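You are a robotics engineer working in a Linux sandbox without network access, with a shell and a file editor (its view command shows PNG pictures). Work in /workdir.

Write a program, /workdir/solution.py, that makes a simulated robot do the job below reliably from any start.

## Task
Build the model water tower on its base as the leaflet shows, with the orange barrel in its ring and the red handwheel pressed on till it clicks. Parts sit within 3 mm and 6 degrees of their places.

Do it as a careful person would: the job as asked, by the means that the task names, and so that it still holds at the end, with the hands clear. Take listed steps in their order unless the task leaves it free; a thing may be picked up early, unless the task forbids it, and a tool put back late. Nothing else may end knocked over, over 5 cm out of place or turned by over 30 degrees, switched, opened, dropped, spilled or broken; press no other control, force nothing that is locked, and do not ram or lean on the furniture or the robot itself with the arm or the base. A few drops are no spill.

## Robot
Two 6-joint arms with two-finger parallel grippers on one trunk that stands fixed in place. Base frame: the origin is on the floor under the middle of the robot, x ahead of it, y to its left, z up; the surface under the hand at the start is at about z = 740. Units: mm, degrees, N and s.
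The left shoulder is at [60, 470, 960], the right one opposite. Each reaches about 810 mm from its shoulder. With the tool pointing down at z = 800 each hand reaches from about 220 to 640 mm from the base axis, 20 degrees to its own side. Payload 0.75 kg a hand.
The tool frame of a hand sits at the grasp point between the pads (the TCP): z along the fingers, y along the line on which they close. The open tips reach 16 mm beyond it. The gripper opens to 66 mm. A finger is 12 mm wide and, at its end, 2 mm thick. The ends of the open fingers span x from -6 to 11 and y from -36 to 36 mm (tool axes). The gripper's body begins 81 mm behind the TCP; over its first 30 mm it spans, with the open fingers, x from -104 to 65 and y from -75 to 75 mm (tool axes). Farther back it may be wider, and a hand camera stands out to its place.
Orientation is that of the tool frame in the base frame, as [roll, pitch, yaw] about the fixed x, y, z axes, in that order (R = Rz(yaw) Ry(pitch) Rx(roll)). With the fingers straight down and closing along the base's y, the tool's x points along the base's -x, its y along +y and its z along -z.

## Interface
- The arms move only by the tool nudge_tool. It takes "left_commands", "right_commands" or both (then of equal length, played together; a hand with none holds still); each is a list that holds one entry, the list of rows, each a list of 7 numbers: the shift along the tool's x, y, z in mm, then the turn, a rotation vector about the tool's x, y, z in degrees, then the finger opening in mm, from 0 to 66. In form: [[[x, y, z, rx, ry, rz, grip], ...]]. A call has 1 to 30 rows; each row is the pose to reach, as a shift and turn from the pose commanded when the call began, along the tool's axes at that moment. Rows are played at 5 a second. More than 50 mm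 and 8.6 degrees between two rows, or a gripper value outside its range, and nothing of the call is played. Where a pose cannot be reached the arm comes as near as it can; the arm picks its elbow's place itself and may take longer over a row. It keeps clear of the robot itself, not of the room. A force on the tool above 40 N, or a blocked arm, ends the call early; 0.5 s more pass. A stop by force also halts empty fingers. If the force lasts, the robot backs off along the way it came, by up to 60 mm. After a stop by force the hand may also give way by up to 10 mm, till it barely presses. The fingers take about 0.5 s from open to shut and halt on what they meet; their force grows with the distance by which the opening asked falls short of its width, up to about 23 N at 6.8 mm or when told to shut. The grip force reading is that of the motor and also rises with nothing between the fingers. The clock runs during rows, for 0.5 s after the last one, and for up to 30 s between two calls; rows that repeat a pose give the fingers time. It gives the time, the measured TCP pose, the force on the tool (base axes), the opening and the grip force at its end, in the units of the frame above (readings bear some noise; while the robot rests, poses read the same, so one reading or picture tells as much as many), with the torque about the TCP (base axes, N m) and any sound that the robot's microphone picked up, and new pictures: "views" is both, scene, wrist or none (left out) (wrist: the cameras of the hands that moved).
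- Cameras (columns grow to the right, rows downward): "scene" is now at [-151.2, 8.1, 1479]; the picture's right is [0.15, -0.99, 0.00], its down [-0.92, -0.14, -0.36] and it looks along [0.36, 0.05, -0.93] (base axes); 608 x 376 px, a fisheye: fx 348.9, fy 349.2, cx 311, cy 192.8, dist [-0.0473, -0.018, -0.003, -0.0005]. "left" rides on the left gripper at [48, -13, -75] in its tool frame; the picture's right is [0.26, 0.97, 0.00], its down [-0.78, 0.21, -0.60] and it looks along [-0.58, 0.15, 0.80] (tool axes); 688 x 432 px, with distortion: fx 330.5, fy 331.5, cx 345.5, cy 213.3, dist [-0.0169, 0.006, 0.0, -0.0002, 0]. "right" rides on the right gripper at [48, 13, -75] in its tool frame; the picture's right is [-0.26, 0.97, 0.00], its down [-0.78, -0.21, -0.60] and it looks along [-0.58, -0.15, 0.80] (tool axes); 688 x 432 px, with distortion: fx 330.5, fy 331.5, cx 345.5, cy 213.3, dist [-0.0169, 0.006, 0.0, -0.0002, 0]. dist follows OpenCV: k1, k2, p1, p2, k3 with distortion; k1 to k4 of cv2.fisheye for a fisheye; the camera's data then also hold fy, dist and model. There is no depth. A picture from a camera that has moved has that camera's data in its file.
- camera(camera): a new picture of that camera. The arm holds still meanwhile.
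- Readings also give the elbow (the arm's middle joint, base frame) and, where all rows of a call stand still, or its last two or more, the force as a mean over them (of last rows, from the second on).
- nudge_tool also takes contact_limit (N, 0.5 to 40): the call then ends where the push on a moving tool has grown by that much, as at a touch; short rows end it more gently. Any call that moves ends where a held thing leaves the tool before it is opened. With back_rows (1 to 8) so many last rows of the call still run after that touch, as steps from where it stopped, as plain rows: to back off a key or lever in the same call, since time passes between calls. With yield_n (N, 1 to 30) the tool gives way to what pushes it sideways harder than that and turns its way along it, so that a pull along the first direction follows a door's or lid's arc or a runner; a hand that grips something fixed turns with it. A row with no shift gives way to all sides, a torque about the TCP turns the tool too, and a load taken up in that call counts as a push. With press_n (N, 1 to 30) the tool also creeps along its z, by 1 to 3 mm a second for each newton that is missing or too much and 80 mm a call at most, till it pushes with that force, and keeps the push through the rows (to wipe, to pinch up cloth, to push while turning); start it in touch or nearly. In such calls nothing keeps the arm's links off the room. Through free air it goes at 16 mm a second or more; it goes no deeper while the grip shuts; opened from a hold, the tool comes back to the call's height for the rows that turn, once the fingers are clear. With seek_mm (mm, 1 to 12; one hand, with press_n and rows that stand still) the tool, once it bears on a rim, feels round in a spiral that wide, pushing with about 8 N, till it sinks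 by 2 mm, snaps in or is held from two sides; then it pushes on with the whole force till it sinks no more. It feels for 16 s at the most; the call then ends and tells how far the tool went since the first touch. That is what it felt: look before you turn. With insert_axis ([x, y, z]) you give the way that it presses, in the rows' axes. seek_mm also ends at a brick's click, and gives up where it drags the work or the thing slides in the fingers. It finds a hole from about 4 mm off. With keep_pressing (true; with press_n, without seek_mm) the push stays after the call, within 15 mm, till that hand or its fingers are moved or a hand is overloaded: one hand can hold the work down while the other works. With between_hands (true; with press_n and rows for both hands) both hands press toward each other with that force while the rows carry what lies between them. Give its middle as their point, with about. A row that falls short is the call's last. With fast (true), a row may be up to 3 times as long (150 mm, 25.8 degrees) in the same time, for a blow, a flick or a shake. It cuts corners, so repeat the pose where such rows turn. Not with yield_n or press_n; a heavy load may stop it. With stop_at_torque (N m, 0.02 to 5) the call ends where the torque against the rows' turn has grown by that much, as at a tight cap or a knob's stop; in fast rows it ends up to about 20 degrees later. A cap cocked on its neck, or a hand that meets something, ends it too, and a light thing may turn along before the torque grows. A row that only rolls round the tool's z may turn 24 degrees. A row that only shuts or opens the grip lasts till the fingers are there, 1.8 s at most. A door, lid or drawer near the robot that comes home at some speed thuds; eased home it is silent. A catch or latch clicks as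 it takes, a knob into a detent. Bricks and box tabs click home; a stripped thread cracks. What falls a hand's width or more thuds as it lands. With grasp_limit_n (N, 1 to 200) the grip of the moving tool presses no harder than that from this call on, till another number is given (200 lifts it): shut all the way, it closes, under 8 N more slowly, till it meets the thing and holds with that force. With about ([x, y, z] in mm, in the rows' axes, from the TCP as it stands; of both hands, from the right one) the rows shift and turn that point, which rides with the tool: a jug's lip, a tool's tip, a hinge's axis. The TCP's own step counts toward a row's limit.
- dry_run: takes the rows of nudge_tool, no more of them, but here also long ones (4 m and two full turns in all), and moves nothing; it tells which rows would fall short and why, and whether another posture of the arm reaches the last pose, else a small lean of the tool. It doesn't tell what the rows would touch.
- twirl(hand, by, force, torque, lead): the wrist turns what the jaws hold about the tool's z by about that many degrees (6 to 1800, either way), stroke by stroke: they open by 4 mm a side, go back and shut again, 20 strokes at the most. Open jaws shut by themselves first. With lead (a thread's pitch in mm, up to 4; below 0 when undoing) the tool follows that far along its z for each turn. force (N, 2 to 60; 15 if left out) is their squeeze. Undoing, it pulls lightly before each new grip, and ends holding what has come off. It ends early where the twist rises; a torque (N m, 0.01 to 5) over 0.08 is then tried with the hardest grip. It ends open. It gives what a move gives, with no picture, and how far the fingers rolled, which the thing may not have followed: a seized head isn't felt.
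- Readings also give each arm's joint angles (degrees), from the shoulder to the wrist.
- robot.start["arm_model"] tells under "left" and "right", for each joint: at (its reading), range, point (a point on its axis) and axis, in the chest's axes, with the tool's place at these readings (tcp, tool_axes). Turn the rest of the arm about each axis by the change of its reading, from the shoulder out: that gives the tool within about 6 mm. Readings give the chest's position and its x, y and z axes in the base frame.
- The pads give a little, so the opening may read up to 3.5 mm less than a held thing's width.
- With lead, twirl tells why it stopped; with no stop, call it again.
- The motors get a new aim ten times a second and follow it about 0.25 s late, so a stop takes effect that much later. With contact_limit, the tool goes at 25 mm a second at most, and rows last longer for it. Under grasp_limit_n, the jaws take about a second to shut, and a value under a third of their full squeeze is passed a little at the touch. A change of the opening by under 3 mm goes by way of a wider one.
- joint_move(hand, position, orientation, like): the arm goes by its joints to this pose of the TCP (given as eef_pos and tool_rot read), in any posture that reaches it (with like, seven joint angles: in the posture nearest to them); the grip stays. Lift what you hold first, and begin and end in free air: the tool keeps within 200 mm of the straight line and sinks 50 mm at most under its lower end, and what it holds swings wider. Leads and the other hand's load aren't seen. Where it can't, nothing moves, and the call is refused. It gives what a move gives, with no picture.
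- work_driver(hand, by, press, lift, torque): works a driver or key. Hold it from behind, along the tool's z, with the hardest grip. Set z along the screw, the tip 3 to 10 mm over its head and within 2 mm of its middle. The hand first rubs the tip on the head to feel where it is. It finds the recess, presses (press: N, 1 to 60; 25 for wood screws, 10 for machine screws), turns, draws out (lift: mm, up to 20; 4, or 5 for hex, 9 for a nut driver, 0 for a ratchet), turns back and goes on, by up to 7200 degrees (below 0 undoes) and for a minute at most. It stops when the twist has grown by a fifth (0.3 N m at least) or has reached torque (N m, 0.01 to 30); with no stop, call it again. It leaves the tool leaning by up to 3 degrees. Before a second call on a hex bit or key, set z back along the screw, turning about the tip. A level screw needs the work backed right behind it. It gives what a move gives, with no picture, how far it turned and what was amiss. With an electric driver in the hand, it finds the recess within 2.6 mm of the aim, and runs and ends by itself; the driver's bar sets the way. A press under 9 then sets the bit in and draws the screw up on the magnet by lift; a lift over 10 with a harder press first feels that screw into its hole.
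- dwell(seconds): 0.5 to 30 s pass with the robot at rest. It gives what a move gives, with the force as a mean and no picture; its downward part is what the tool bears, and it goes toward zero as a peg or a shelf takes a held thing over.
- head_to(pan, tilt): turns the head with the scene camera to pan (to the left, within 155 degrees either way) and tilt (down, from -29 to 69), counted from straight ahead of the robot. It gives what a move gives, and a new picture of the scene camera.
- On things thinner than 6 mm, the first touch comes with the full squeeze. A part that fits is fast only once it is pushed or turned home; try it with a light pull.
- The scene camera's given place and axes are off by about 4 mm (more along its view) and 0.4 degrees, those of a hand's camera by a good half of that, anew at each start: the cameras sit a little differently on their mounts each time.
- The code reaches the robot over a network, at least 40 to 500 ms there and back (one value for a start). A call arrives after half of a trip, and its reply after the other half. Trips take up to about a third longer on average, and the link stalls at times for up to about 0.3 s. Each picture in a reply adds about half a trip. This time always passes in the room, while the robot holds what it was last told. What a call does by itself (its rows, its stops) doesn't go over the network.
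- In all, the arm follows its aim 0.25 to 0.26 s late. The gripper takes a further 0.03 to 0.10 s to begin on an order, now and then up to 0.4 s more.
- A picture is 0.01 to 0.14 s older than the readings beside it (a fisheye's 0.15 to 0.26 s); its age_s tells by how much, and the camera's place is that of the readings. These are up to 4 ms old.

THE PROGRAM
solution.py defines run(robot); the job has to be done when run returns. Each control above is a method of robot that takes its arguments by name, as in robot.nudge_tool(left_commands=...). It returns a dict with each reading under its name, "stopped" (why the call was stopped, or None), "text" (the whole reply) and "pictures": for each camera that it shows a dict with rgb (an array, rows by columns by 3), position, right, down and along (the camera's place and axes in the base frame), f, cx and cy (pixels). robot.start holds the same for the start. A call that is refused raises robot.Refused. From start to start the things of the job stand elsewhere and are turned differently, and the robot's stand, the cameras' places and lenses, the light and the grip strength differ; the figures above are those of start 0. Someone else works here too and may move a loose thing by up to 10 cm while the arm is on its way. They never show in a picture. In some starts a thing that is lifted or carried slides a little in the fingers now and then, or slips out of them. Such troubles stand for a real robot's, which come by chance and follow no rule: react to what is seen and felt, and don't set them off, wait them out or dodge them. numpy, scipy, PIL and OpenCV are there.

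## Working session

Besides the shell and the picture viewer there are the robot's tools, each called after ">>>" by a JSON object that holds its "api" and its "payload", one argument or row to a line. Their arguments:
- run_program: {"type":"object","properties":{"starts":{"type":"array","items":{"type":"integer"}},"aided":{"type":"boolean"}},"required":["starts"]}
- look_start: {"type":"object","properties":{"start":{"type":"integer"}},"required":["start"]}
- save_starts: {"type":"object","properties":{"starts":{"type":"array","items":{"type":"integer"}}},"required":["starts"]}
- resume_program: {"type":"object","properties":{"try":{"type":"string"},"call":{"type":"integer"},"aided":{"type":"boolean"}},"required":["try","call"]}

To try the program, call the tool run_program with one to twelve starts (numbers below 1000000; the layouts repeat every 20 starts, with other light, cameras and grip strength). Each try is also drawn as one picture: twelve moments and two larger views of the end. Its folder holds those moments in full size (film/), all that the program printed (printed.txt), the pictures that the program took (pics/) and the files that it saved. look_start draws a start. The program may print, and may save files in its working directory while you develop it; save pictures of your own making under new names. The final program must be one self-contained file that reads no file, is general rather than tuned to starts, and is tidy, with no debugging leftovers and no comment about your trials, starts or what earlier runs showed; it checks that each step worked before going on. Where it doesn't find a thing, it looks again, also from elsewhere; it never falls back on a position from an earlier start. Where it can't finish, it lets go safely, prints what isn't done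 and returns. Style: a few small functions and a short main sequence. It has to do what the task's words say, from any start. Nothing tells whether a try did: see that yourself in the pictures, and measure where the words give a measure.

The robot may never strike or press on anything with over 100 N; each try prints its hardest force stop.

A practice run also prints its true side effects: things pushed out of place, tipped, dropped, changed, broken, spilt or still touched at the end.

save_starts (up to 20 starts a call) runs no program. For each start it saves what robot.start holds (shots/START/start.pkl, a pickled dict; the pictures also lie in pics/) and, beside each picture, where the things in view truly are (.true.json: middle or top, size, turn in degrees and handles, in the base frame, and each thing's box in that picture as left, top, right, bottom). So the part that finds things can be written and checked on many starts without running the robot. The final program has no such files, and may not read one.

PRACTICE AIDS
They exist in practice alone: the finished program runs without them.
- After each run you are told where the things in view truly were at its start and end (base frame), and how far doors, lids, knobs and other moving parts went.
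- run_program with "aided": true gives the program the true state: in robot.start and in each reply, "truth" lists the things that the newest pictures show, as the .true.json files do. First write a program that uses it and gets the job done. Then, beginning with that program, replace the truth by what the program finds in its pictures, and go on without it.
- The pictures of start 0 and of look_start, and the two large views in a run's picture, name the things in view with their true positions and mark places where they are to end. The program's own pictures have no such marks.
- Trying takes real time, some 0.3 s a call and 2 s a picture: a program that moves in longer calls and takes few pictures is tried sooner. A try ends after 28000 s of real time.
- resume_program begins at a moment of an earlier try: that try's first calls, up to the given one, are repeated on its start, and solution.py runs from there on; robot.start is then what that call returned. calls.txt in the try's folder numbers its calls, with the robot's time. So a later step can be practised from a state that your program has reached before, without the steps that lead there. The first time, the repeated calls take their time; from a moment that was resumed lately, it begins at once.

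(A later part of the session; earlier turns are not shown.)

View /workdir/runs/002_start1/pics/000_scene.png

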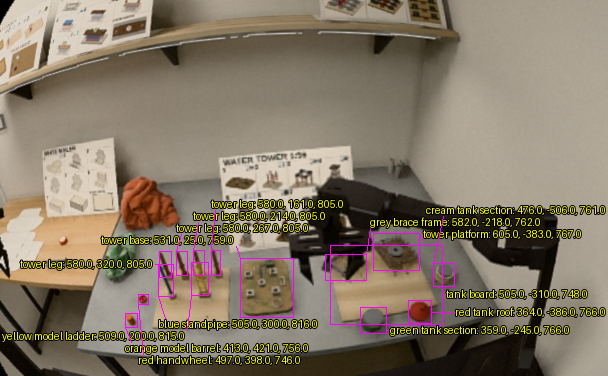

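View /workdir/runs/002_start1/pics/000_right.png

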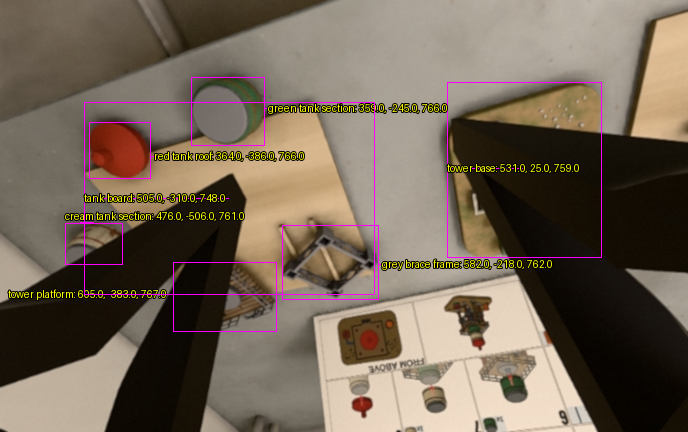

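```bash
cd /workdir; python3 -c "
import json,pickle
for s in range(20):
    d=pickle.load(open(f'shots/{s}/start.pkl','rb'))
    t=json.load(open(f'shots/{s}/pics/000_scene.true.json'))['things']
    print('START',s,d['left_eef_pos'],d['right_eef_pos'],d['head pan, tilt'],d['chest position'])
    for x in t:
        if 'size' in x: print('   ',x['name'],x['centre'],x['size'] if s==0 or 'barrel' in x['name'] else '',x['yaw'],x['tilt'],x['foot_top_z'])
        else: print('   ',x['name'],x['centre'])
" | cut -c1-130
```

```text
START 0 [344.4, 696.7, 1051.0] [320.6, -150.6, 1066.0] [8.4, 68.8] [-0.0, -0.0, 959.9]
    tower base [412.0, -24.0, 759.0] [201.0, 147.0, 39.0] -164.0 0 [740.0, 779.0]
    tower leg [530.0, 320.0, 805.0] [16.0, 16.0, 114.0] -90.0 0 [748.0, 862.0]
    tower leg [530.0, 267.0, 805.0] [16.0, 16.0, 114.0] -90.0 0 [748.0, 862.0]
    tower leg [530.0, 214.0, 805.0] [16.0, 16.0, 114.0] -90.0 0 [748.0, 862.0]
    tower leg [530.0, 161.0, 805.0] [16.0, 16.0, 114.0] -90.0 0 [748.0, 862.0]
    grey brace frame [545.0, -214.0, 761.0] [88.0, 88.0, 18.0] -14.0 9 [744.0, 778.0]
    tower platform [568.0, -357.0, 767.0] [104.0, 117.0, 22.0] -160.0 0 [756.0, 778.0]
    blue standpipe [455.0, 300.0, 816.0] [10.0, 10.0, 137.0] -90.0 0 [748.0, 885.0]
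    yellow model ladder [459.0, 200.0, 815.0] [22.0, 4.0, 135.0] -90.0 3 [748.0, 883.0]
    green tank section [367.0, -301.0, 769.0] [56.0, 56.0, 43.0] -34.0 0 [748.0, 791.0]
    cream tank section [409.0, -504.0, 761.0] [56.0, 56.0, 43.0] -4.0 0 [740.0, 783.0]
    red tank roof [336.0, -403.0, 768.0] [60.0, 60.0, 41.0] -71.0 0 [748.0, 789.0]
    red handwheel [456.0, 108.0, 746.0] [28.0, 28.0, 12.0] 87.0 0 [740.0, 752.0]
    tank board [450.0, -289.0, 748.0] [280.0, 250.0, 16.0] -86.0 0 [740.0, 756.0]
    rusty roadside barrier [605.0, 813.0, 752.0] [144.0, 36.0, 24.0] -86.0 0 [740.0, 764.0]
    green rag [627.0, 526.0, 761.0]
START 1 [322.6, 721.6, 1039.5] [333.8, -116.4, 995.4] [-7.8, 35.4] [0.1, 0.1, 959.9]
    tower base [531.0, 25.0, 759.0]  3.0 0 [740.0, 779.0]
    tower leg [580.0, 320.0, 805.0]  -90.0 0 [748.0, 862.0]
    tower leg [580.0, 267.0, 805.0]  -90.0 0 [748.0, 862.0]
    tower leg [580.0, 214.0, 805.0]  -90.0 0 [748.0, 862.0]
    tower leg [580.0, 161.0, 805.0]  -90.0 0 [748.0, 862.0]
    grey brace frame [582.0, -218.0, 762.0]  -56.0 6 [747.0, 777.0]
    tower platform [605.0, -383.0, 767.0]  104.0 0 [756.0, 778.0]
    blue standpipe [505.0, 300.0, 816.0]  -90.0 0 [748.0, 885.0]
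    yellow model ladder [509.0, 200.0, 815.0]  -90.0 3 [748.0, 883.0]
    green tank section [359.0, -245.0, 766.0]  -102.0 10 [739.0, 793.0]
    cream tank section [476.0, -506.0, 761.0]  106.0 0 [740.0, 783.0]
    red tank roof [364.0, -386.0, 766.0]  63.0 11 [738.0, 794.0]
    orange model barrel [413.0, 421.0, 756.0] [22.0, 22.0, 32.0] 65.0 0 [740.0, 772.0]
    red handwheel [497.0, 398.0, 746.0]  176.0 0 [740.0, 752.0]
    tank board [505.0, -310.0, 748.0]  -90.0 0 [740.0, 756.0]
START 2 [343.9, 84.5, 1000.9] [412.1, -257.0, 989.5] [-15.1, 68.8] [-0.1, 0.1, 960.0]
    tower base [508.0, -89.0, 759.0]  -180.0 0 [740.0, 779.0]
    tower leg [528.0, 249.0, 805.0]  -89.0 0 [748.0, 862.0]
    tower leg [529.0, 196.0, 805.0]  -89.0 0 [748.0, 862.0]
    tower leg [530.0, 143.0, 805.0]  -89.0 0 [748.0, 862.0]
    tower leg [531.0, 90.0, 805.0]  -89.0 0 [748.0, 862.0]
    grey brace frame [469.0, -293.0, 763.0]  111.0 5 [748.0, 778.0]
    tower platform [545.0, -442.0, 767.0]  -111.0 0 [756.0, 778.0]
    blue standpipe [453.0, 227.0, 816.0]  -89.0 0 [748.0, 885.0]
    yellow model ladder [459.0, 127.0, 815.0]  -89.0 3 [748.0, 883.0]
    green tank section [337.0, -120.0, 761.0]  36.0 0 [740.0, 783.0]
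    cream tank section [307.0, -364.0, 768.0]  -100.0 14 [739.0, 797.0]
    red tank roof [406.0, -500.0, 768.0]  100.0 0 [748.0, 789.0]
    orange model barrel [442.0, 86.0, 764.0] [22.0, 22.0, 32.0] -86.0 0 [748.0, 780.0]
    red handwheel [296.0, 42.0, 746.0]  8.0 0 [740.0, 752.0]
    tank board [443.0, -373.0, 748.0]  -90.0 0 [740.0, 756.0]
    girder board [455.0, 167.0, 753.0]  -89.0 0 [740.0, 766.0]
START 3 [284.7, 54.4, 1072.4] [353.7, -279.9, 1005.4] [-31.4, 68.8] [0.2, -0.0, 960.0]
    tower base [394.0, -76.0, 759.0]  -105.0 0 [740.0, 779.0]
    tower leg [480.0, 270.0, 805.0]  -90.0 0 [748.0, 862.0]
    tower leg [480.0, 217.0, 805.0]  -90.0 0 [748.0, 862.0]
    tower leg [480.0, 164.0, 805.0]  -90.0 0 [748.0, 862.0]
    tower leg [480.0, 111.0, 805.0]  -90.0 0 [748.0, 862.0]
    grey brace frame [450.0, -307.0, 765.0]  21.0 0 [756.0, 774.0]
    tower platform [460.0, -542.0, 756.0]  -2.0 5 [740.0, 772.0]
    blue standpipe [405.0, 250.0, 816.0]  -90.0 0 [748.0, 885.0]
    yellow model ladder [409.0, 150.0, 815.0]  -90.0 3 [748.0, 883.0]
    green tank section [335.0, -267.0, 769.0]  -90.0 0 [748.0, 791.0]
    cream tank section [334.0, -386.0, 769.0]  91.0 0 [748.0, 791.0]
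    red tank roof [343.0, -511.0, 767.0]  -80.0 14 [739.0, 795.0]
    orange model barrel [535.0, 143.0, 751.0] [22.0, 22.0, 32.0] -87.0 90 [736.0, 766.0]
    red handwheel [526.0, 202.0, 747.0]  98.0 13 [738.0, 757.0]
    tank board [410.0, -362.0, 748.0]  -90.0 0 [740.0, 756.0]
    girder board [405.0, 190.0, 753.0]  -90.0 0 [740.0, 766.0]
START 4 [354.7, 681.3, 994.8] [469.3, -337.6, 995.3] [-8.3, 34.1] [0.0, 0.1, 960.0]
    tower base [498.0, -5.0, 759.0]  -8.0 0 [740.0, 779.0]
    tower leg [587.0, 319.0, 805.0]  -93.0 0 [748.0, 862.0]
    tower leg [584.0, 266.0, 805.0]  -93.0 0 [748.0, 862.0]
    tower leg [581.0, 213.0, 805.0]  -93.0 0 [748.0, 862.0]
    tower leg [578.0, 160.0, 805.0]  -93.0 0 [748.0, 862.0]
    grey brace frame [411.0, -187.0, 756.0]  -173.0 7 [740.0, 772.0]
    tower platform [547.0, -273.0, 766.0]  75.0 6 [748.0, 784.0]
    blue standpipe [511.0, 304.0, 816.0]  -93.0 0 [748.0, 885.0]
    yellow model ladder [509.0, 203.0, 815.0]  -93.0 3 [748.0, 883.0]
    green tank section [447.0, -501.0, 761.0]  79.0 0 [740.0, 783.0]
    cream tank section [353.0, -414.0, 761.0]  2.0 0 [740.0, 783.0]
    red tank roof [543.0, -478.0, 765.0]  -145.0 9 [738.0, 791.0]
    orange model barrel [343.0, 202.0, 756.0] [22.0, 22.0, 32.0] -165.0 0 [740.0, 772.0]
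    red handwheel [399.0, 133.0, 750.0]  87.0 39 [737.0, 764.0]
    tank board [512.0, -311.0, 748.0]  -90.0 0 [740.0, 756.0]
    rusty roadside barrier [655.0, 813.0, 752.0]  -86.0 0 [740.0, 764.0]
START 5 [331.2, 124.9, 985.7] [311.7, -167.9, 1069.1] [-12.8, 47.8] [-0.2, -0.0, 960.1]
    tower base [549.0, -39.0, 759.0]  170.0 0 [740.0, 779.0]
    tower leg [617.0, 296.0, 805.0]  -96.0 0 [748.0, 862.0]
    tower leg [611.0, 244.0, 805.0]  -96.0 0 [748.0, 862.0]
    tower leg [605.0, 191.0, 805.0]  -96.0 0 [748.0, 862.0]
    tower leg [599.0, 138.0, 805.0]  -96.0 0 [748.0, 862.0]
    grey brace frame [489.0, -431.0, 759.0]  -176.0 9 [743.0, 775.0]
    tower platform [617.0, -363.0, 767.0]  -67.0 0 [756.0, 778.0]
    blue standpipe [540.0, 285.0, 816.0]  -96.0 0 [748.0, 885.0]
    yellow model ladder [533.0, 185.0, 815.0]  -96.0 3 [748.0, 883.0]
    green tank section [373.0, -27.0, 761.0]  139.0 0 [740.0, 783.0]
    cream tank section [392.0, -240.0, 769.0]  145.0 0 [748.0, 791.0]
    red tank roof [370.0, -510.0, 760.0]  65.0 0 [740.0, 781.0]
    orange model barrel [361.0, 215.0, 756.0] [22.0, 22.0, 32.0] -166.0 0 [740.0, 772.0]
    red handwheel [507.0, 398.0, 746.0]  167.0 0 [740.0, 752.0]
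    girder board [534.0, 225.0, 753.0]  -96.0 0 [740.0, 766.0]
    tank board [514.0, -298.0, 748.0]  -87.0 0 [740.0, 756.0]
START 6 [324.7, 141.2, 1049.7] [277.8, -82.2, 1063.0] [-30.3, 52.2] [-0.2, 0.1, 959.7]
    tower base [438.0, -17.0, 759.0]  -92.0 0 [740.0, 779.0]
    tower leg [480.0, 320.0, 805.0]  -90.0 0 [748.0, 862.0]
    tower leg [480.0, 267.0, 805.0]  -90.0 0 [748.0, 862.0]
    tower leg [480.0, 214.0, 805.0]  -90.0 0 [748.0, 862.0]
    tower leg [480.0, 161.0, 805.0]  -90.0 0 [748.0, 862.0]
    grey brace frame [392.0, -190.0, 761.0]  -64.0 10 [742.0, 779.0]
    tower platform [506.0, -378.0, 767.0]  -26.0 0 [756.0, 778.0]
    blue standpipe [405.0, 300.0, 816.0]  -90.0 0 [748.0, 885.0]
    yellow model ladder [409.0, 200.0, 815.0]  -90.0 3 [748.0, 883.0]
    green tank section [299.0, 57.0, 761.0]  142.0 0 [740.0, 783.0]
    cream tank section [304.0, -361.0, 769.0]  98.0 0 [748.0, 791.0]
    red tank roof [304.0, -493.0, 760.0]  92.0 0 [740.0, 781.0]
    orange model barrel [546.0, 189.0, 751.0] [22.0, 22.0, 32.0] -86.0 90 [736.0, 766.0]
    red handwheel [430.0, 120.0, 747.0]  113.0 15 [737.0, 758.0]
    girder board [405.0, 240.0, 753.0]  -90.0 0 [740.0, 766.0]
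    tank board [405.0, -310.0, 748.0]  -90.0 0 [740.0, 756.0]
START 7 [337.3, 703.4, 995.4] [303.4, -182.6, 1080.2] [-11.9, 68.8] [0.3, 0.0, 959.9]
    tower base [535.0, -9.0, 759.0]  -87.0 0 [740.0, 779.0]
    tower leg [580.0, 320.0, 805.0]  -90.0 0 [748.0, 862.0]
    tower leg [580.0, 267.0, 805.0]  -90.0 0 [748.0, 862.0]
    tower leg [580.0, 214.0, 805.0]  -90.0 0 [748.0, 862.0]
    tower leg [580.0, 161.0, 805.0]  -90.0 0 [748.0, 862.0]
    grey brace frame [521.0, -217.0, 764.0]  -18.0 6 [748.0, 779.0]
    tower platform [605.0, -409.0, 764.0]  116.0 9 [742.0, 787.0]
    blue standpipe [505.0, 300.0, 816.0]  -90.0 0 [748.0, 885.0]
    yellow model ladder [509.0, 200.0, 815.0]  -90.0 3 [748.0, 883.0]
    green tank section [383.0, -9.0, 761.0]  -47.0 0 [740.0, 783.0]
    cream tank section [417.0, -453.0, 766.0]  -99.0 11 [739.0, 793.0]
    red tank roof [362.0, -194.0, 766.0]  -26.0 13 [738.0, 795.0]
    orange model barrel [419.0, 76.0, 756.0] [22.0, 22.0, 32.0] 65.0 0 [740.0, 772.0]
    red handwheel [504.0, 396.0, 746.0]  -52.0 0 [740.0, 752.0]
    tank board [495.0, -297.0, 748.0]  -91.0 0 [740.0, 756.0]
    rusty roadside barrier [655.0, 813.0, 752.0]  -86.0 0 [740.0, 764.0]
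START 8 [422.7, 760.3, 1010.5] [324.3, -142.5, 1036.8] [-9.2, 56.8] [0.1, 0.1, 960.2]
    tower base [487.0, -1.0, 759.0]  20.0 0 [740.0, 779.0]
    tower leg [599.0, 311.0, 805.0]  -92.0 0 [748.0, 862.0]
    tower leg [597.0, 258.0, 805.0]  -92.0 0 [748.0, 862.0]
    tower leg [595.0, 205.0, 805.0]  -92.0 0 [748.0, 862.0]
    tower leg [593.0, 152.0, 805.0]  -92.0 0 [748.0, 862.0]
    grey brace frame [589.0, -196.0, 761.0]  -155.0 9 [743.0, 780.0]
    tower platform [651.0, -406.0, 761.0]  83.0 10 [740.0, 783.0]
    blue standpipe [523.0, 294.0, 816.0]  -92.0 0 [748.0, 885.0]
    yellow model ladder [523.0, 194.0, 815.0]  -92.0 3 [748.0, 883.0]
    green tank section [407.0, -195.0, 769.0]  89.0 0 [748.0, 791.0]
    cream tank section [387.0, -294.0, 769.0]  -178.0 0 [748.0, 791.0]
    red tank roof [470.0, -330.0, 768.0]  62.0 0 [748.0, 789.0]
    orange model barrel [364.0, 182.0, 756.0] [22.0, 22.0, 32.0] 10.0 0 [740.0, 772.0]
    red handwheel [462.0, 417.0, 746.0]  -8.0 0 [740.0, 752.0]
    rusty roadside barrier [655.0, 813.0, 752.0]  -86.0 0 [740.0, 764.0]
    tank board [505.0, -310.0, 748.0]  -90.0 0 [740.0, 756.0]
START 9 [279.9, 76.5, 1066.5] [387.9, -238.8, 994.8] [-11.4, 56.7] [-0.0, 0.0, 960.1]
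    tower base [493.0, -30.0, 759.0]  -72.0 0 [740.0, 779.0]
    tower leg [557.0, 323.0, 805.0]  -99.0 0 [748.0, 862.0]
    tower leg [549.0, 270.0, 805.0]  -99.0 0 [748.0, 862.0]
    tower leg [541.0, 218.0, 805.0]  -99.0 0 [748.0, 862.0]
    tower leg [532.0, 165.0, 805.0]  -99.0 0 [748.0, 862.0]
    grey brace frame [483.0, -227.0, 764.0]  10.0 6 [748.0, 779.0]
    tower platform [562.0, -378.0, 767.0]  24.0 0 [756.0, 778.0]
    blue standpipe [480.0, 314.0, 816.0]  -99.0 0 [748.0, 885.0]
    yellow model ladder [468.0, 215.0, 815.0]  -99.0 3 [748.0, 883.0]
    green tank section [371.0, -304.0, 769.0]  -71.0 0 [748.0, 791.0]
    cream tank section [331.0, -497.0, 761.0]  6.0 0 [740.0, 783.0]
    red tank roof [433.0, -489.0, 760.0]  -76.0 0 [740.0, 781.0]
    orange model barrel [506.0, 244.0, 764.0] [22.0, 22.0, 32.0] 153.0 0 [748.0, 780.0]
    red handwheel [310.0, 6.0, 746.0]  147.0 0 [740.0, 752.0]
    tank board [455.0, -310.0, 748.0]  -90.0 0 [740.0, 756.0]
    water tower leaflet [721.0, -52.0, 873.0]  -89.0 0 [740.0, 1005.0]
START 10 [346.6, 73.2, 1033.0] [469.1, -363.5, 987.0] [10.6, 49.5] [-0.0, 0.1, 960.0]
    tower base [457.0, -93.0, 759.0]  -89.0 0 [740.0, 779.0]
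    tower leg [480.0, 270.0, 805.0]  -90.0 0 [748.0, 862.0]
    tower leg [480.0, 217.0, 805.0]  -90.0 0 [748.0, 862.0]
    tower leg [480.0, 164.0, 805.0]  -90.0 0 [748.0, 862.0]
    tower leg [480.0, 111.0, 805.0]  -90.0 0 [748.0, 862.0]
    grey brace frame [465.0, -290.0, 765.0]  -90.0 0 [756.0, 774.0]
    tower platform [539.0, -493.0, 760.0]  130.0 10 [740.0, 779.0]
    blue standpipe [405.0, 250.0, 816.0]  -90.0 0 [748.0, 885.0]
    yellow model ladder [409.0, 150.0, 815.0]  -90.0 3 [748.0, 883.0]
    green tank section [283.0, -138.0, 761.0]  -174.0 0 [740.0, 783.0]
    cream tank section [388.0, -543.0, 761.0]  -25.0 0 [740.0, 783.0]
    red tank roof [288.0, -407.0, 768.0]  10.0 0 [748.0, 789.0]
    orange model barrel [535.0, 58.0, 756.0] [22.0, 22.0, 32.0] 150.0 0 [740.0, 772.0]
    red handwheel [348.0, 352.0, 746.0]  175.0 0 [740.0, 752.0]
    tank board [405.0, -360.0, 748.0]  -90.0 0 [740.0, 756.0]
    girder board [405.0, 190.0, 753.0]  -90.0 0 [740.0, 766.0]
START 11 [339.4, 100.9, 1004.8] [361.1, -210.7, 1046.9] [-8.9, 68.6] [0.0, 0.1, 960.0]
    tower base [546.0, -43.0, 759.0]  -175.0 0 [740.0, 779.0]
    tower leg [577.0, 298.0, 805.0]  -92.0 0 [748.0, 862.0]
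    tower leg [575.0, 245.0, 805.0]  -92.0 0 [748.0, 862.0]
    tower leg [573.0, 192.0, 805.0]  -92.0 0 [748.0, 862.0]
    tower leg [572.0, 140.0, 805.0]  -92.0 0 [748.0, 862.0]
    grey brace frame [540.0, -202.0, 763.0]  110.0 10 [745.0, 781.0]
    tower platform [646.0, -397.0, 761.0]  -19.0 11 [740.0, 782.0]
    blue standpipe [502.0, 281.0, 816.0]  -92.0 0 [748.0, 885.0]
    yellow model ladder [502.0, 181.0, 815.0]  -92.0 3 [748.0, 883.0]
    green tank section [378.0, -212.0, 769.0]  -54.0 0 [748.0, 791.0]
    cream tank section [481.0, -488.0, 761.0]  123.0 0 [740.0, 783.0]
    red tank roof [436.0, -336.0, 768.0]  59.0 0 [748.0, 789.0]
    orange model barrel [643.0, 312.0, 751.0] [22.0, 22.0, 32.0] 90.0 90 [738.0, 764.0]
    red handwheel [360.0, 1.0, 746.0]  177.0 0 [740.0, 752.0]
    girder board [499.0, 221.0, 753.0]  -92.0 0 [740.0, 766.0]
    tank board [498.0, -308.0, 748.0]  -89.0 0 [740.0, 756.0]
START 12 [340.2, 701.0, 1014.8] [378.8, -176.7, 983.0] [-23.3, 58.5] [0.0, 0.2, 960.2]
    tower base [451.0, -14.0, 759.0]  45.0 0 [740.0, 779.0]
    tower leg [611.0, 341.0, 805.0]  -90.0 0 [748.0, 862.0]
    tower leg [611.0, 288.0, 805.0]  -90.0 0 [748.0, 862.0]
    tower leg [611.0, 235.0, 805.0]  -90.0 0 [748.0, 862.0]
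    tower leg [610.0, 182.0, 805.0]  -90.0 0 [748.0, 862.0]
    grey brace frame [507.0, -264.0, 763.0]  -166.0 6 [748.0, 779.0]
    tower platform [555.0, -412.0, 766.0]  -129.0 9 [743.0, 790.0]
    blue standpipe [536.0, 321.0, 816.0]  -90.0 0 [748.0, 885.0]
    yellow model ladder [539.0, 221.0, 815.0]  -90.0 3 [748.0, 883.0]
    green tank section [412.0, -228.0, 769.0]  -87.0 0 [748.0, 791.0]
    cream tank section [418.0, -323.0, 769.0]  -87.0 0 [748.0, 791.0]
    red tank roof [365.0, -432.0, 767.0]  -38.0 14 [737.0, 797.0]
    orange model barrel [535.0, 258.0, 764.0] [22.0, 22.0, 32.0] -77.0 0 [748.0, 780.0]
    red handwheel [458.0, 284.0, 754.0]  28.0 0 [748.0, 760.0]
    tank board [493.0, -319.0, 748.0]  -87.0 0 [740.0, 756.0]
    rusty roadside barrier [655.0, 813.0, 752.0]  -86.0 0 [740.0, 764.0]
START 13 [394.6, 138.0, 977.1] [268.9, -108.4, 1065.9] [8.0, 37.2] [0.1, -0.0, 959.9]
    tower base [340.0, -18.0, 759.0]  -180.0 0 [740.0, 779.0]
    tower leg [480.0, 320.0, 805.0]  -90.0 0 [748.0, 862.0]
    tower leg [480.0, 267.0, 805.0]  -90.0 0 [748.0, 862.0]
    tower leg [480.0, 214.0, 805.0]  -90.0 0 [748.0, 862.0]
    tower leg [480.0, 161.0, 805.0]  -90.0 0 [748.0, 862.0]
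    grey brace frame [465.0, -240.0, 765.0]  -90.0 0 [756.0, 774.0]
    tower platform [503.0, -459.0, 760.0]  -143.0 7 [740.0, 780.0]
    blue standpipe [405.0, 300.0, 816.0]  -90.0 0 [748.0, 885.0]
    yellow model ladder [409.0, 200.0, 815.0]  -90.0 3 [748.0, 883.0]
    green tank section [368.0, -183.0, 769.0]  -28.0 0 [748.0, 791.0]
    cream tank section [589.0, -274.0, 761.0]  55.0 0 [740.0, 783.0]
    red tank roof [314.0, -357.0, 768.0]  -32.0 0 [748.0, 789.0]
    orange model barrel [535.0, 304.0, 751.0] [22.0, 22.0, 32.0] -92.0 90 [738.0, 764.0]
    red handwheel [325.0, 90.0, 746.0]  -102.0 0 [740.0, 752.0]
    girder board [405.0, 240.0, 753.0]  -90.0 0 [740.0, 766.0]
    water tower leaflet [682.0, 73.0, 873.0]  -85.0 0 [740.0, 1005.0]
START 14 [348.9, 62.9, 1034.5] [353.2, -224.3, 1047.5] [-9.8, 35.1] [0.0, 0.0, 959.9]
    tower base [526.0, -27.0, 759.0]  -93.0 0 [740.0, 779.0]
    tower leg [607.0, 320.0, 805.0]  -93.0 0 [748.0, 862.0]
    tower leg [603.0, 267.0, 805.0]  -93.0 0 [748.0, 862.0]
    tower leg [600.0, 214.0, 805.0]  -93.0 0 [748.0, 862.0]
    tower leg [597.0, 161.0, 805.0]  -93.0 0 [748.0, 862.0]
    grey brace frame [505.0, -226.0, 762.0]  109.0 6 [748.0, 775.0]
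    tower platform [592.0, -440.0, 763.0]  97.0 9 [744.0, 783.0]
    blue standpipe [531.0, 304.0, 816.0]  -93.0 0 [748.0, 885.0]
    yellow model ladder [528.0, 204.0, 815.0]  -93.0 3 [748.0, 883.0]
    green tank section [361.0, -352.0, 766.0]  -174.0 9 [740.0, 792.0]
    cream tank section [369.0, -116.0, 761.0]  130.0 0 [740.0, 783.0]
    red tank roof [397.0, -437.0, 768.0]  -109.0 0 [748.0, 789.0]
    orange model barrel [554.0, 133.0, 764.0] [22.0, 22.0, 32.0] 74.0 0 [748.0, 780.0]
    red handwheel [359.0, 174.0, 746.0]  164.0 0 [740.0, 752.0]
    tank board [508.0, -332.0, 748.0]  -86.0 0 [740.0, 756.0]
    girder board [527.0, 244.0, 753.0]  -93.0 0 [740.0, 766.0]
START 15 [348.9, 62.0, 1002.1] [356.8, -218.5, 1056.2] [-11.9, 33.6] [0.0, 0.1, 960.0]
    tower base [452.0, -22.0, 759.0]  -97.0 0 [740.0, 779.0]
    tower leg [580.0, 320.0, 805.0]  -90.0 0 [748.0, 862.0]
    tower leg [580.0, 267.0, 805.0]  -90.0 0 [748.0, 862.0]
    tower leg [580.0, 214.0, 805.0]  -90.0 0 [748.0, 862.0]
    tower leg [580.0, 161.0, 805.0]  -90.0 0 [748.0, 862.0]
    grey brace frame [534.0, -213.0, 762.0]  42.0 7 [747.0, 776.0]
    tower platform [540.0, -449.0, 760.0]  -178.0 9 [740.0, 780.0]
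    blue standpipe [505.0, 300.0, 816.0]  -90.0 0 [748.0, 885.0]
    yellow model ladder [509.0, 200.0, 815.0]  -90.0 3 [748.0, 883.0]
    green tank section [394.0, -221.0, 769.0]  66.0 0 [748.0, 791.0]
    cream tank section [423.0, -336.0, 769.0]  25.0 0 [748.0, 791.0]
    red tank roof [418.0, -476.0, 765.0]  7.0 9 [739.0, 790.0]
    orange model barrel [391.0, 114.0, 751.0] [22.0, 22.0, 32.0] -4.0 90 [737.0, 765.0]
    red handwheel [653.0, 301.0, 746.0]  -136.0 0 [740.0, 752.0]
    girder board [505.0, 240.0, 753.0]  -90.0 0 [740.0, 766.0]
    tank board [505.0, -310.0, 748.0]  -90.0 0 [740.0, 756.0]
START 16 [322.5, 718.9, 981.4] [370.8, -193.8, 1015.7] [-20.3, 35.5] [0.0, -0.1, 960.0]
    tower base [506.0, -1.0, 759.0]  -81.0 0 [740.0, 779.0]
    tower leg [530.0, 323.0, 805.0]  -91.0 0 [748.0, 862.0]
    tower leg [529.0, 270.0, 805.0]  -91.0 0 [748.0, 862.0]
    tower leg [529.0, 217.0, 805.0]  -91.0 0 [748.0, 862.0]
    tower leg [528.0, 164.0, 805.0]  -91.0 0 [748.0, 862.0]
    grey brace frame [541.0, -237.0, 763.0]  -108.0 6 [748.0, 778.0]
    tower platform [563.0, -419.0, 761.0]  -26.0 9 [738.0, 783.0]
    blue standpipe [455.0, 304.0, 816.0]  -91.0 0 [748.0, 885.0]
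    yellow model ladder [457.0, 203.0, 815.0]  -91.0 3 [748.0, 883.0]
    green tank section [327.0, -159.0, 766.0]  119.0 10 [740.0, 792.0]
    cream tank section [401.0, -257.0, 769.0]  -67.0 0 [748.0, 791.0]
    red tank roof [418.0, -510.0, 760.0]  60.0 0 [740.0, 781.0]
    orange model barrel [438.0, 394.0, 756.0] [22.0, 22.0, 32.0] 115.0 0 [740.0, 772.0]
    red handwheel [364.0, 135.0, 754.0]  91.0 0 [748.0, 760.0]
    tank board [460.0, -297.0, 748.0]  -84.0 0 [740.0, 756.0]
    rusty roadside barrier [605.0, 813.0, 752.0]  -86.0 0 [740.0, 764.0]
START 17 [426.7, 758.7, 990.8] [310.4, -170.6, 1067.1] [-5.0, 39.6] [-0.0, -0.1, 960.0]
    tower base [547.0, -27.0, 759.0]  -178.0 0 [740.0, 779.0]
    tower leg [580.0, 320.0, 805.0]  -90.0 0 [748.0, 862.0]
    tower leg [580.0, 267.0, 805.0]  -90.0 0 [748.0, 862.0]
    tower leg [580.0, 214.0, 805.0]  -90.0 0 [748.0, 862.0]
    tower leg [580.0, 161.0, 805.0]  -90.0 0 [748.0, 862.0]
    grey brace frame [553.0, -204.0, 763.0]  168.0 10 [745.0, 781.0]
    tower platform [549.0, -384.0, 767.0]  -166.0 0 [756.0, 778.0]
    blue standpipe [505.0, 300.0, 816.0]  -90.0 0 [748.0, 885.0]
    yellow model ladder [509.0, 200.0, 815.0]  -90.0 3 [748.0, 883.0]
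    green tank section [410.0, -208.0, 769.0]  -7.0 0 [748.0, 791.0]
    cream tank section [439.0, -343.0, 769.0]  8.0 0 [748.0, 791.0]
    red tank roof [398.0, -471.0, 765.0]  -30.0 10 [738.0, 792.0]
    orange model barrel [372.0, 190.0, 756.0] [22.0, 22.0, 32.0] -21.0 0 [740.0, 772.0]
    rusty roadside barrier [655.0, 813.0, 752.0]  -86.0 0 [740.0, 764.0]
    tank board [505.0, -310.0, 748.0]  -90.0 0 [740.0, 756.0]
    green rag [677.0, 526.0, 761.0]
START 18 [417.7, 768.5, 969.6] [323.8, -143.1, 1025.2] [6.4, 38.4] [0.1, 0.1, 960.0]
    tower base [467.0, -58.0, 759.0]  1.0 0 [740.0, 779.0]
    tower leg [607.0, 322.0, 805.0]  -97.0 0 [748.0, 862.0]
    tower leg [601.0, 270.0, 805.0]  -97.0 0 [748.0, 862.0]
    tower leg [594.0, 217.0, 805.0]  -97.0 0 [748.0, 862.0]
    tower leg [588.0, 165.0, 805.0]  -97.0 0 [748.0, 862.0]
    grey brace frame [532.0, -214.0, 764.0]  32.0 9 [745.0, 782.0]
    tower platform [638.0, -405.0, 762.0]  170.0 12 [740.0, 784.0]
    blue standpipe [530.0, 312.0, 816.0]  -97.0 0 [748.0, 885.0]
    yellow model ladder [522.0, 212.0, 815.0]  -97.0 3 [748.0, 883.0]
    green tank section [368.0, -182.0, 766.0]  91.0 11 [738.0, 795.0]
    cream tank section [420.0, -318.0, 769.0]  -88.0 0 [748.0, 791.0]
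    red tank roof [407.0, -432.0, 768.0]  171.0 0 [748.0, 789.0]
    orange model barrel [447.0, 345.0, 764.0] [22.0, 22.0, 32.0] 76.0 0 [748.0, 780.0]
    red handwheel [483.0, 140.0, 751.0]  -19.0 44 [735.0, 767.0]
    rusty roadside barrier [655.0, 813.0, 752.0]  -86.0 0 [740.0, 764.0]
    tank board [495.0, -316.0, 748.0]  -88.0 0 [740.0, 756.0]
START 19 [335.1, 704.9, 975.3] [320.3, -151.4, 1036.8] [12.3, 47.1] [-0.1, -0.1, 960.0]
    tower base [475.0, -9.0, 759.0]  -33.0 0 [740.0, 779.0]
    tower leg [530.0, 320.0, 805.0]  -90.0 0 [748.0, 862.0]
    tower leg [530.0, 267.0, 805.0]  -90.0 0 [748.0, 862.0]
    tower leg [530.0, 214.0, 805.0]  -90.0 0 [748.0, 862.0]
    tower leg [530.0, 161.0, 805.0]  -90.0 0 [748.0, 862.0]
    grey brace frame [435.0, -210.0, 762.0]  -154.0 5 [748.0, 776.0]
    tower platform [604.0, -403.0, 761.0]  -95.0 10 [740.0, 782.0]
    blue standpipe [455.0, 300.0, 816.0]  -90.0 0 [748.0, 885.0]
    yellow model ladder [459.0, 200.0, 815.0]  -90.0 3 [748.0, 883.0]
    green tank section [320.0, -182.0, 766.0]  -176.0 11 [738.0, 794.0]
    cream tank section [321.0, -323.0, 768.0]  158.0 15 [738.0, 798.0]
    red tank roof [392.0, -493.0, 760.0]  0.0 0 [740.0, 781.0]
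    orange model barrel [608.0, 271.0, 756.0] [22.0, 22.0, 32.0] -29.0 0 [740.0, 772.0]
    tank board [455.0, -310.0, 748.0]  -90.0 0 [740.0, 756.0]
    rusty roadside barrier [605.0, 813.0, 752.0]  -86.0 0 [740.0, 764.0]
    green rag [627.0, 526.0, 761.0]
```

```bash
cd /workdir; mkdir -p dev/v; python3 -c "
import pickle,numpy as np,cv2
for g in range(4):
    ims=[]
    for s in range(g*6,min(20,g*6+6)):
        d=pickle.load(open(f'shots/{s}/start.pkl','rb'))
        im=d['pictures']['scene']['rgb'][:,:,::-1].copy()
        cv2.putText(im,str(s),(5,30),0,1,(0,255,255),2)
        ims.append(im)
    while len(ims)<6: ims.append(ims[0]*0)
    cv2.imwrite(f'dev/v/scenes{g}.png',np.vstack([np.hstack(ims[i:i+2]) for i in (0,2,4)]))
"
```

```text
(no output)
```

View /workdir/dev/v/scenes0.png

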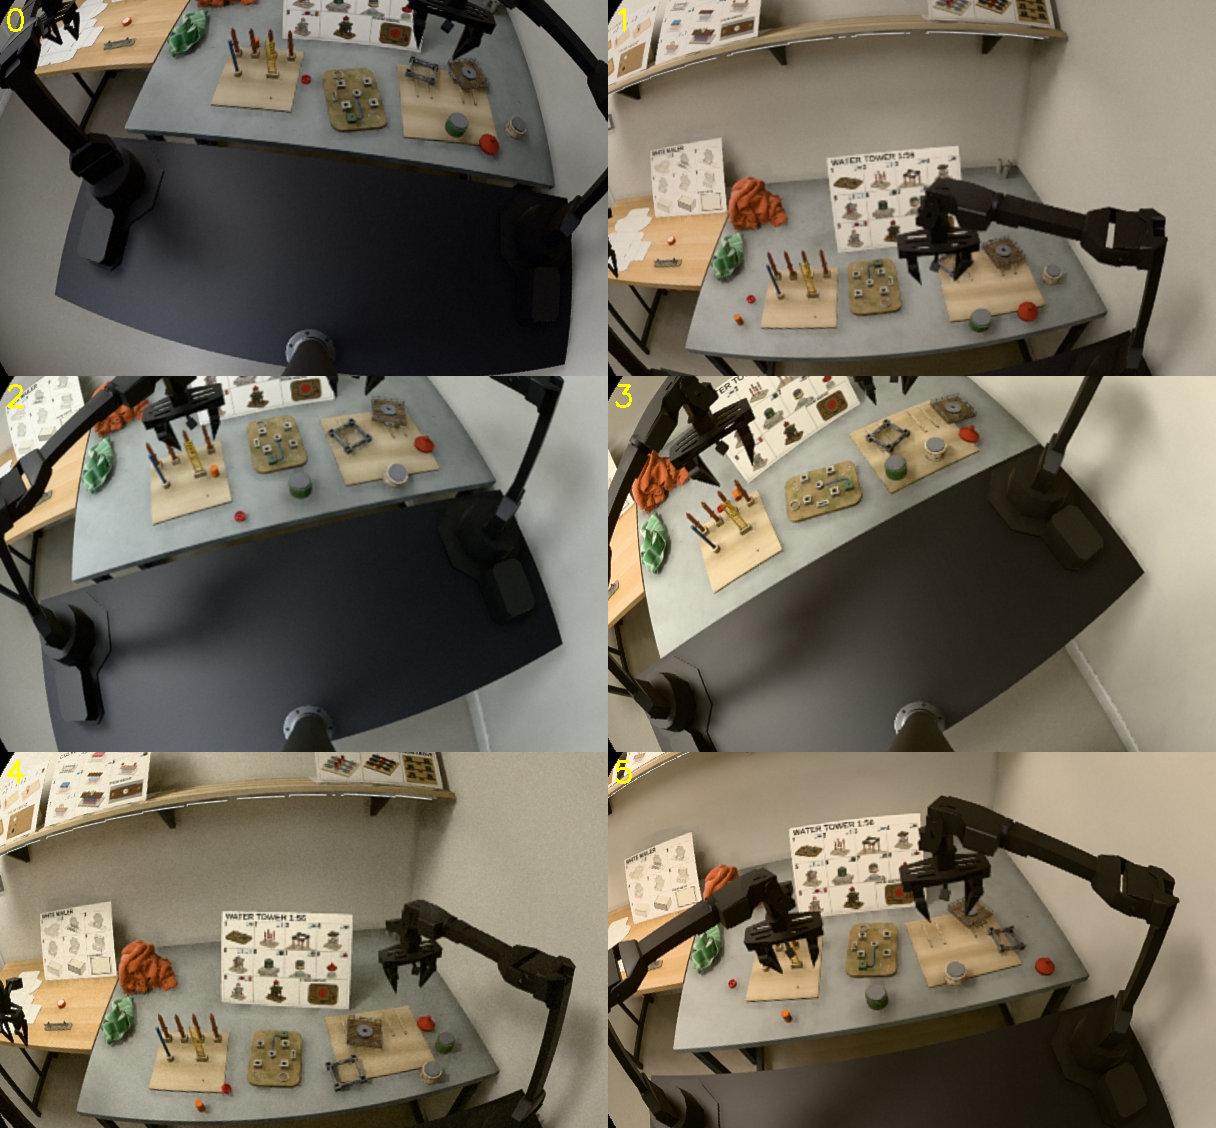

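```bash
cd /workdir; mkdir -p dev; cat > solution.py <<'EOF'
import numpy as np, os, sys, time
from scipy.spatial.transform import Rotation as Rot
def rpy(R): return Rot.from_matrix(R).as_euler('xyz',degrees=True).tolist()
def run(robot):
    print(os.getcwd(), os.listdir('.'), os.path.exists('/workdir/dev'), os.cpu_count(), sys.version)
    print([a for a in dir(robot) if not a.startswith('_')])
    for t in robot.start['truth']: print(t)
    lf=[t for t in robot.start['truth'] if 'leaflet' in t['name']]
    r=robot.head_to(pan=0,tilt=45)
    print(r['text'])
    D=np.diag([-1.,1,-1])
    def pose(p,pitch,yaw):
        R=Rot.from_euler('z',yaw,degrees=True).as_matrix()@Rot.from_euler('y',-pitch,degrees=True).as_matrix()@D
        r=robot.joint_move(hand='right',position=p,orientation=rpy(R))
        print(p,rpy(R)); print(r['text'])
        return robot.camera(camera='right')
    r=pose([560,-120,1000],40,10)
    print(r['text']); print({k:v for k,v in r.items() if k not in('pictures','text','truth')})
    r=robot.nudge_tool(right_commands=[[[0,0,0,0,0,0,0]]],views='wrist')
    print(r['text'])
    for p,pi,y in [([680,-130,1000],40,10),([680,-130,920],40,10),([660,-130,860],35,10),([680,-20,1000],40,15),([680,-20,920],40,15),([650,-20,870],35,15),([660,60,1000],40,25),([660,60,920],40,25),([640,50,890],40,25)]:
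        try: pose(p,pi,y)
        except robot.Refused as e: print('refused',e)
EOF
```

```text
(no output)
```

>>> {"api": "run_program", "payload": {
  "starts": [4],
  "aided": true
}}

```text
start 4: the program ran to its end; ended at 13 s after 15 calls; force stops 0; side effects: none; picture: runs/003_start4/film.png
truly, at the start (base frame, mm): tower base middle [498.0, -5.0, 759.0], turned -8.0 degrees; tower leg middle [587.0, 319.0, 805.0], turned -93.0 degrees; tower leg middle [584.0, 266.0, 805.0], turned -93.0 degrees; tower leg middle [581.0, 213.0, 805.0], turned -93.0 degrees; tower leg middle [578.0, 160.0, 805.0], turned -93.0 degrees; grey brace frame middle [411.0, -187.0, 756.0], turned -173.0 degrees; tower platform middle [547.0, -273.0, 766.0], turned 75.0 degrees; blue standpipe middle [511.0, 304.0, 816.0], turned -93.0 degrees; yellow model ladder middle [509.0, 203.0, 815.0], turned -93.0 degrees; green tank section middle [447.0, -501.0, 761.0], turned 79.0 degrees; cream tank section middle [353.0, -414.0, 761.0], turned 2.0 degrees; red tank roof middle [543.0, -478.0, 765.0], turned -145.0 degrees; orange model barrel middle [343.0, 202.0, 756.0], turned -165.0 degrees; red handwheel middle [399.0, 133.0, 750.0], turned 87.0 degrees; tank board middle [512.0, -311.0, 748.0], turned -90.0 degrees; rusty roadside barrier middle [655.0, 813.0, 752.0], turned -86.0 degrees
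truly, at the end (base frame, mm): tower base middle [498.0, -5.0, 759.0], turned -8.0 degrees; tower leg middle [587.0, 319.0, 805.0], turned -93.0 degrees; tower leg middle [584.0, 266.0, 805.0], turned -93.0 degrees; tower leg middle [581.0, 213.0, 805.0], turned -93.0 degrees; tower leg middle [578.0, 160.0, 805.0], turned -93.0 degrees; grey brace frame middle [411.0, -187.0, 756.0], turned -173.0 degrees; tower platform middle [547.0, -273.0, 766.0], turned 75.0 degrees; blue standpipe middle [511.0, 304.0, 816.0], turned -93.0 degrees; yellow model ladder middle [509.0, 203.0, 815.0], turned -93.0 degrees; green tank section middle [447.0, -501.0, 761.0], turned 79.0 degrees; cream tank section middle [353.0, -414.0, 761.0], turned 2.0 degrees; orange model barrel middle [343.0, 202.0, 756.0], turned -165.0 degrees; red handwheel middle [399.0, 133.0, 750.0], turned 87.0 degrees; water tower leaflet middle [802.0, -68.0, 873.0], turned -102.0 degrees; tank board middle [512.0, -311.0, 748.0], turned -90.0 degrees; girder board middle [507.0, 244.0, 753.0], turned -93.0 degrees
oint angles: [-35.7, 3.1, 0.0, 98.8, 0.0, 80.2, -35.6]
left_elbow: [122.2, 514.0, 1256.0]
right_eef_pos: [558.8, -121.6, 991.7]
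right_tool_rot: [-179.5, 39.0, -169.8]
right_contact_force: [-4.8, -5.1, -1.0]
right_mean force: [-4.01, -3.83, -0.53]
right_torque: [0.03, -0.05, -0.02]
right_gripper_width: 0.0
right_gripper_force: 17.5
right_joint angles: [41.2, 29.8, 0.0, 68.5, -25.6, 50.0, 42.1]
right_elbow: [211.0, -337.9, 1191.0]
right joints allow a turn about the tool's z of: [130.0, -210.0]
chest position: [0.0, 0.1, 960.0]
chest axes: [[1.0, 0.0, 0.0], [0.0, 1.0, 0.0], [0.0, 0.0, 1.0]]
head pan, tilt: [0.0, 45.0]
refused it found no way there; nothing moved
[680, -130, 920] [-180.0, 40.00000000000001, -170.0]
time_s: 7.9
left_eef_pos: [354.2, 681.2, 994.8]
left_tool_rot: [-178.7, -1.6, -179.9]
left_contact_force: [0.1, 0.4, 0.4]
left_torque: [0.0, 0.04, 0.01]
left_gripper_width: 66.0
left_gripper_force: 0.0
left_joint angles: [-35.7, 3.1, 0.0, 98.8, 0.1, 80.2, -35.6]
left_elbow: [122.2, 514.0, 1256.0]
right_eef_pos: [676.9, -130.1, 909.4]
right_tool_rot: [-179.5, 38.9, -169.8]
right_contact_force: [-9.6, -5.4, -1.5]
right_torque: [-0.04, -0.07, 0.05]
right_gripper_width: 0.0
right_gripper_force: 18.2
right_joint angles: [32.9, 58.9, 0.0, 30.9, -17.8, 55.1, 28.5]
right_elbow: [301.0, -313.9, 1064.1]
chest position: [0.0, 0.1, 960.0]
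chest axes: [[1.0, 0.0, 0.0], [0.0, 1.0, 0.0], [0.0, 0.0, 1.0]]
head pan, tilt: [0.0, 45.0]
[660, -130, 860] [-180.0, 34.999999999999986, -170.0]
time_s: 9.8
left_eef_pos: [354.2, 681.3, 994.8]
left_tool_rot: [-178.7, -1.6, -179.9]
left_contact_force: [0.1, 0.2, 0.6]
left_torque: [-0.02, 0.07, 0.02]
left_gripper_width: 66.0
left_gripper_force: 0.0
left_joint angles: [-35.7, 3.1, 0.0, 98.8, 0.1, 80.2, -35.6]
left_elbow: [122.2, 514.0, 1256.0]
right_eef_pos: [657.9, -133.5, 837.8]
right_tool_rot: [-179.0, 33.4, -169.6]
right_contact_force: [5.8, 4.5, -0.2]
right_torque: [-0.13, 0.03, -0.03]
right_gripper_width: 0.0
right_gripper_force: 17.9
right_joint angles: [33.2, 60.0, 0.0, 40.3, -17.4, 50.1, 30.7]
right_elbow: [302.1, -311.1, 1058.0]
chest position: [0.0, 0.1, 960.0]
chest axes: [[1.0, 0.0, 0.0], [0.0, 1.0, 0.0], [0.0, 0.0, 1.0]]
head pan, tilt: [0.0, 45.0]
refused it found no way there; nothing moved
refused it found no way there; nothing moved
refused it found no way there; nothing moved
refused it found no way there; nothing moved
refused it found no way there; nothing moved
refused it found no way there; nothing moved
```

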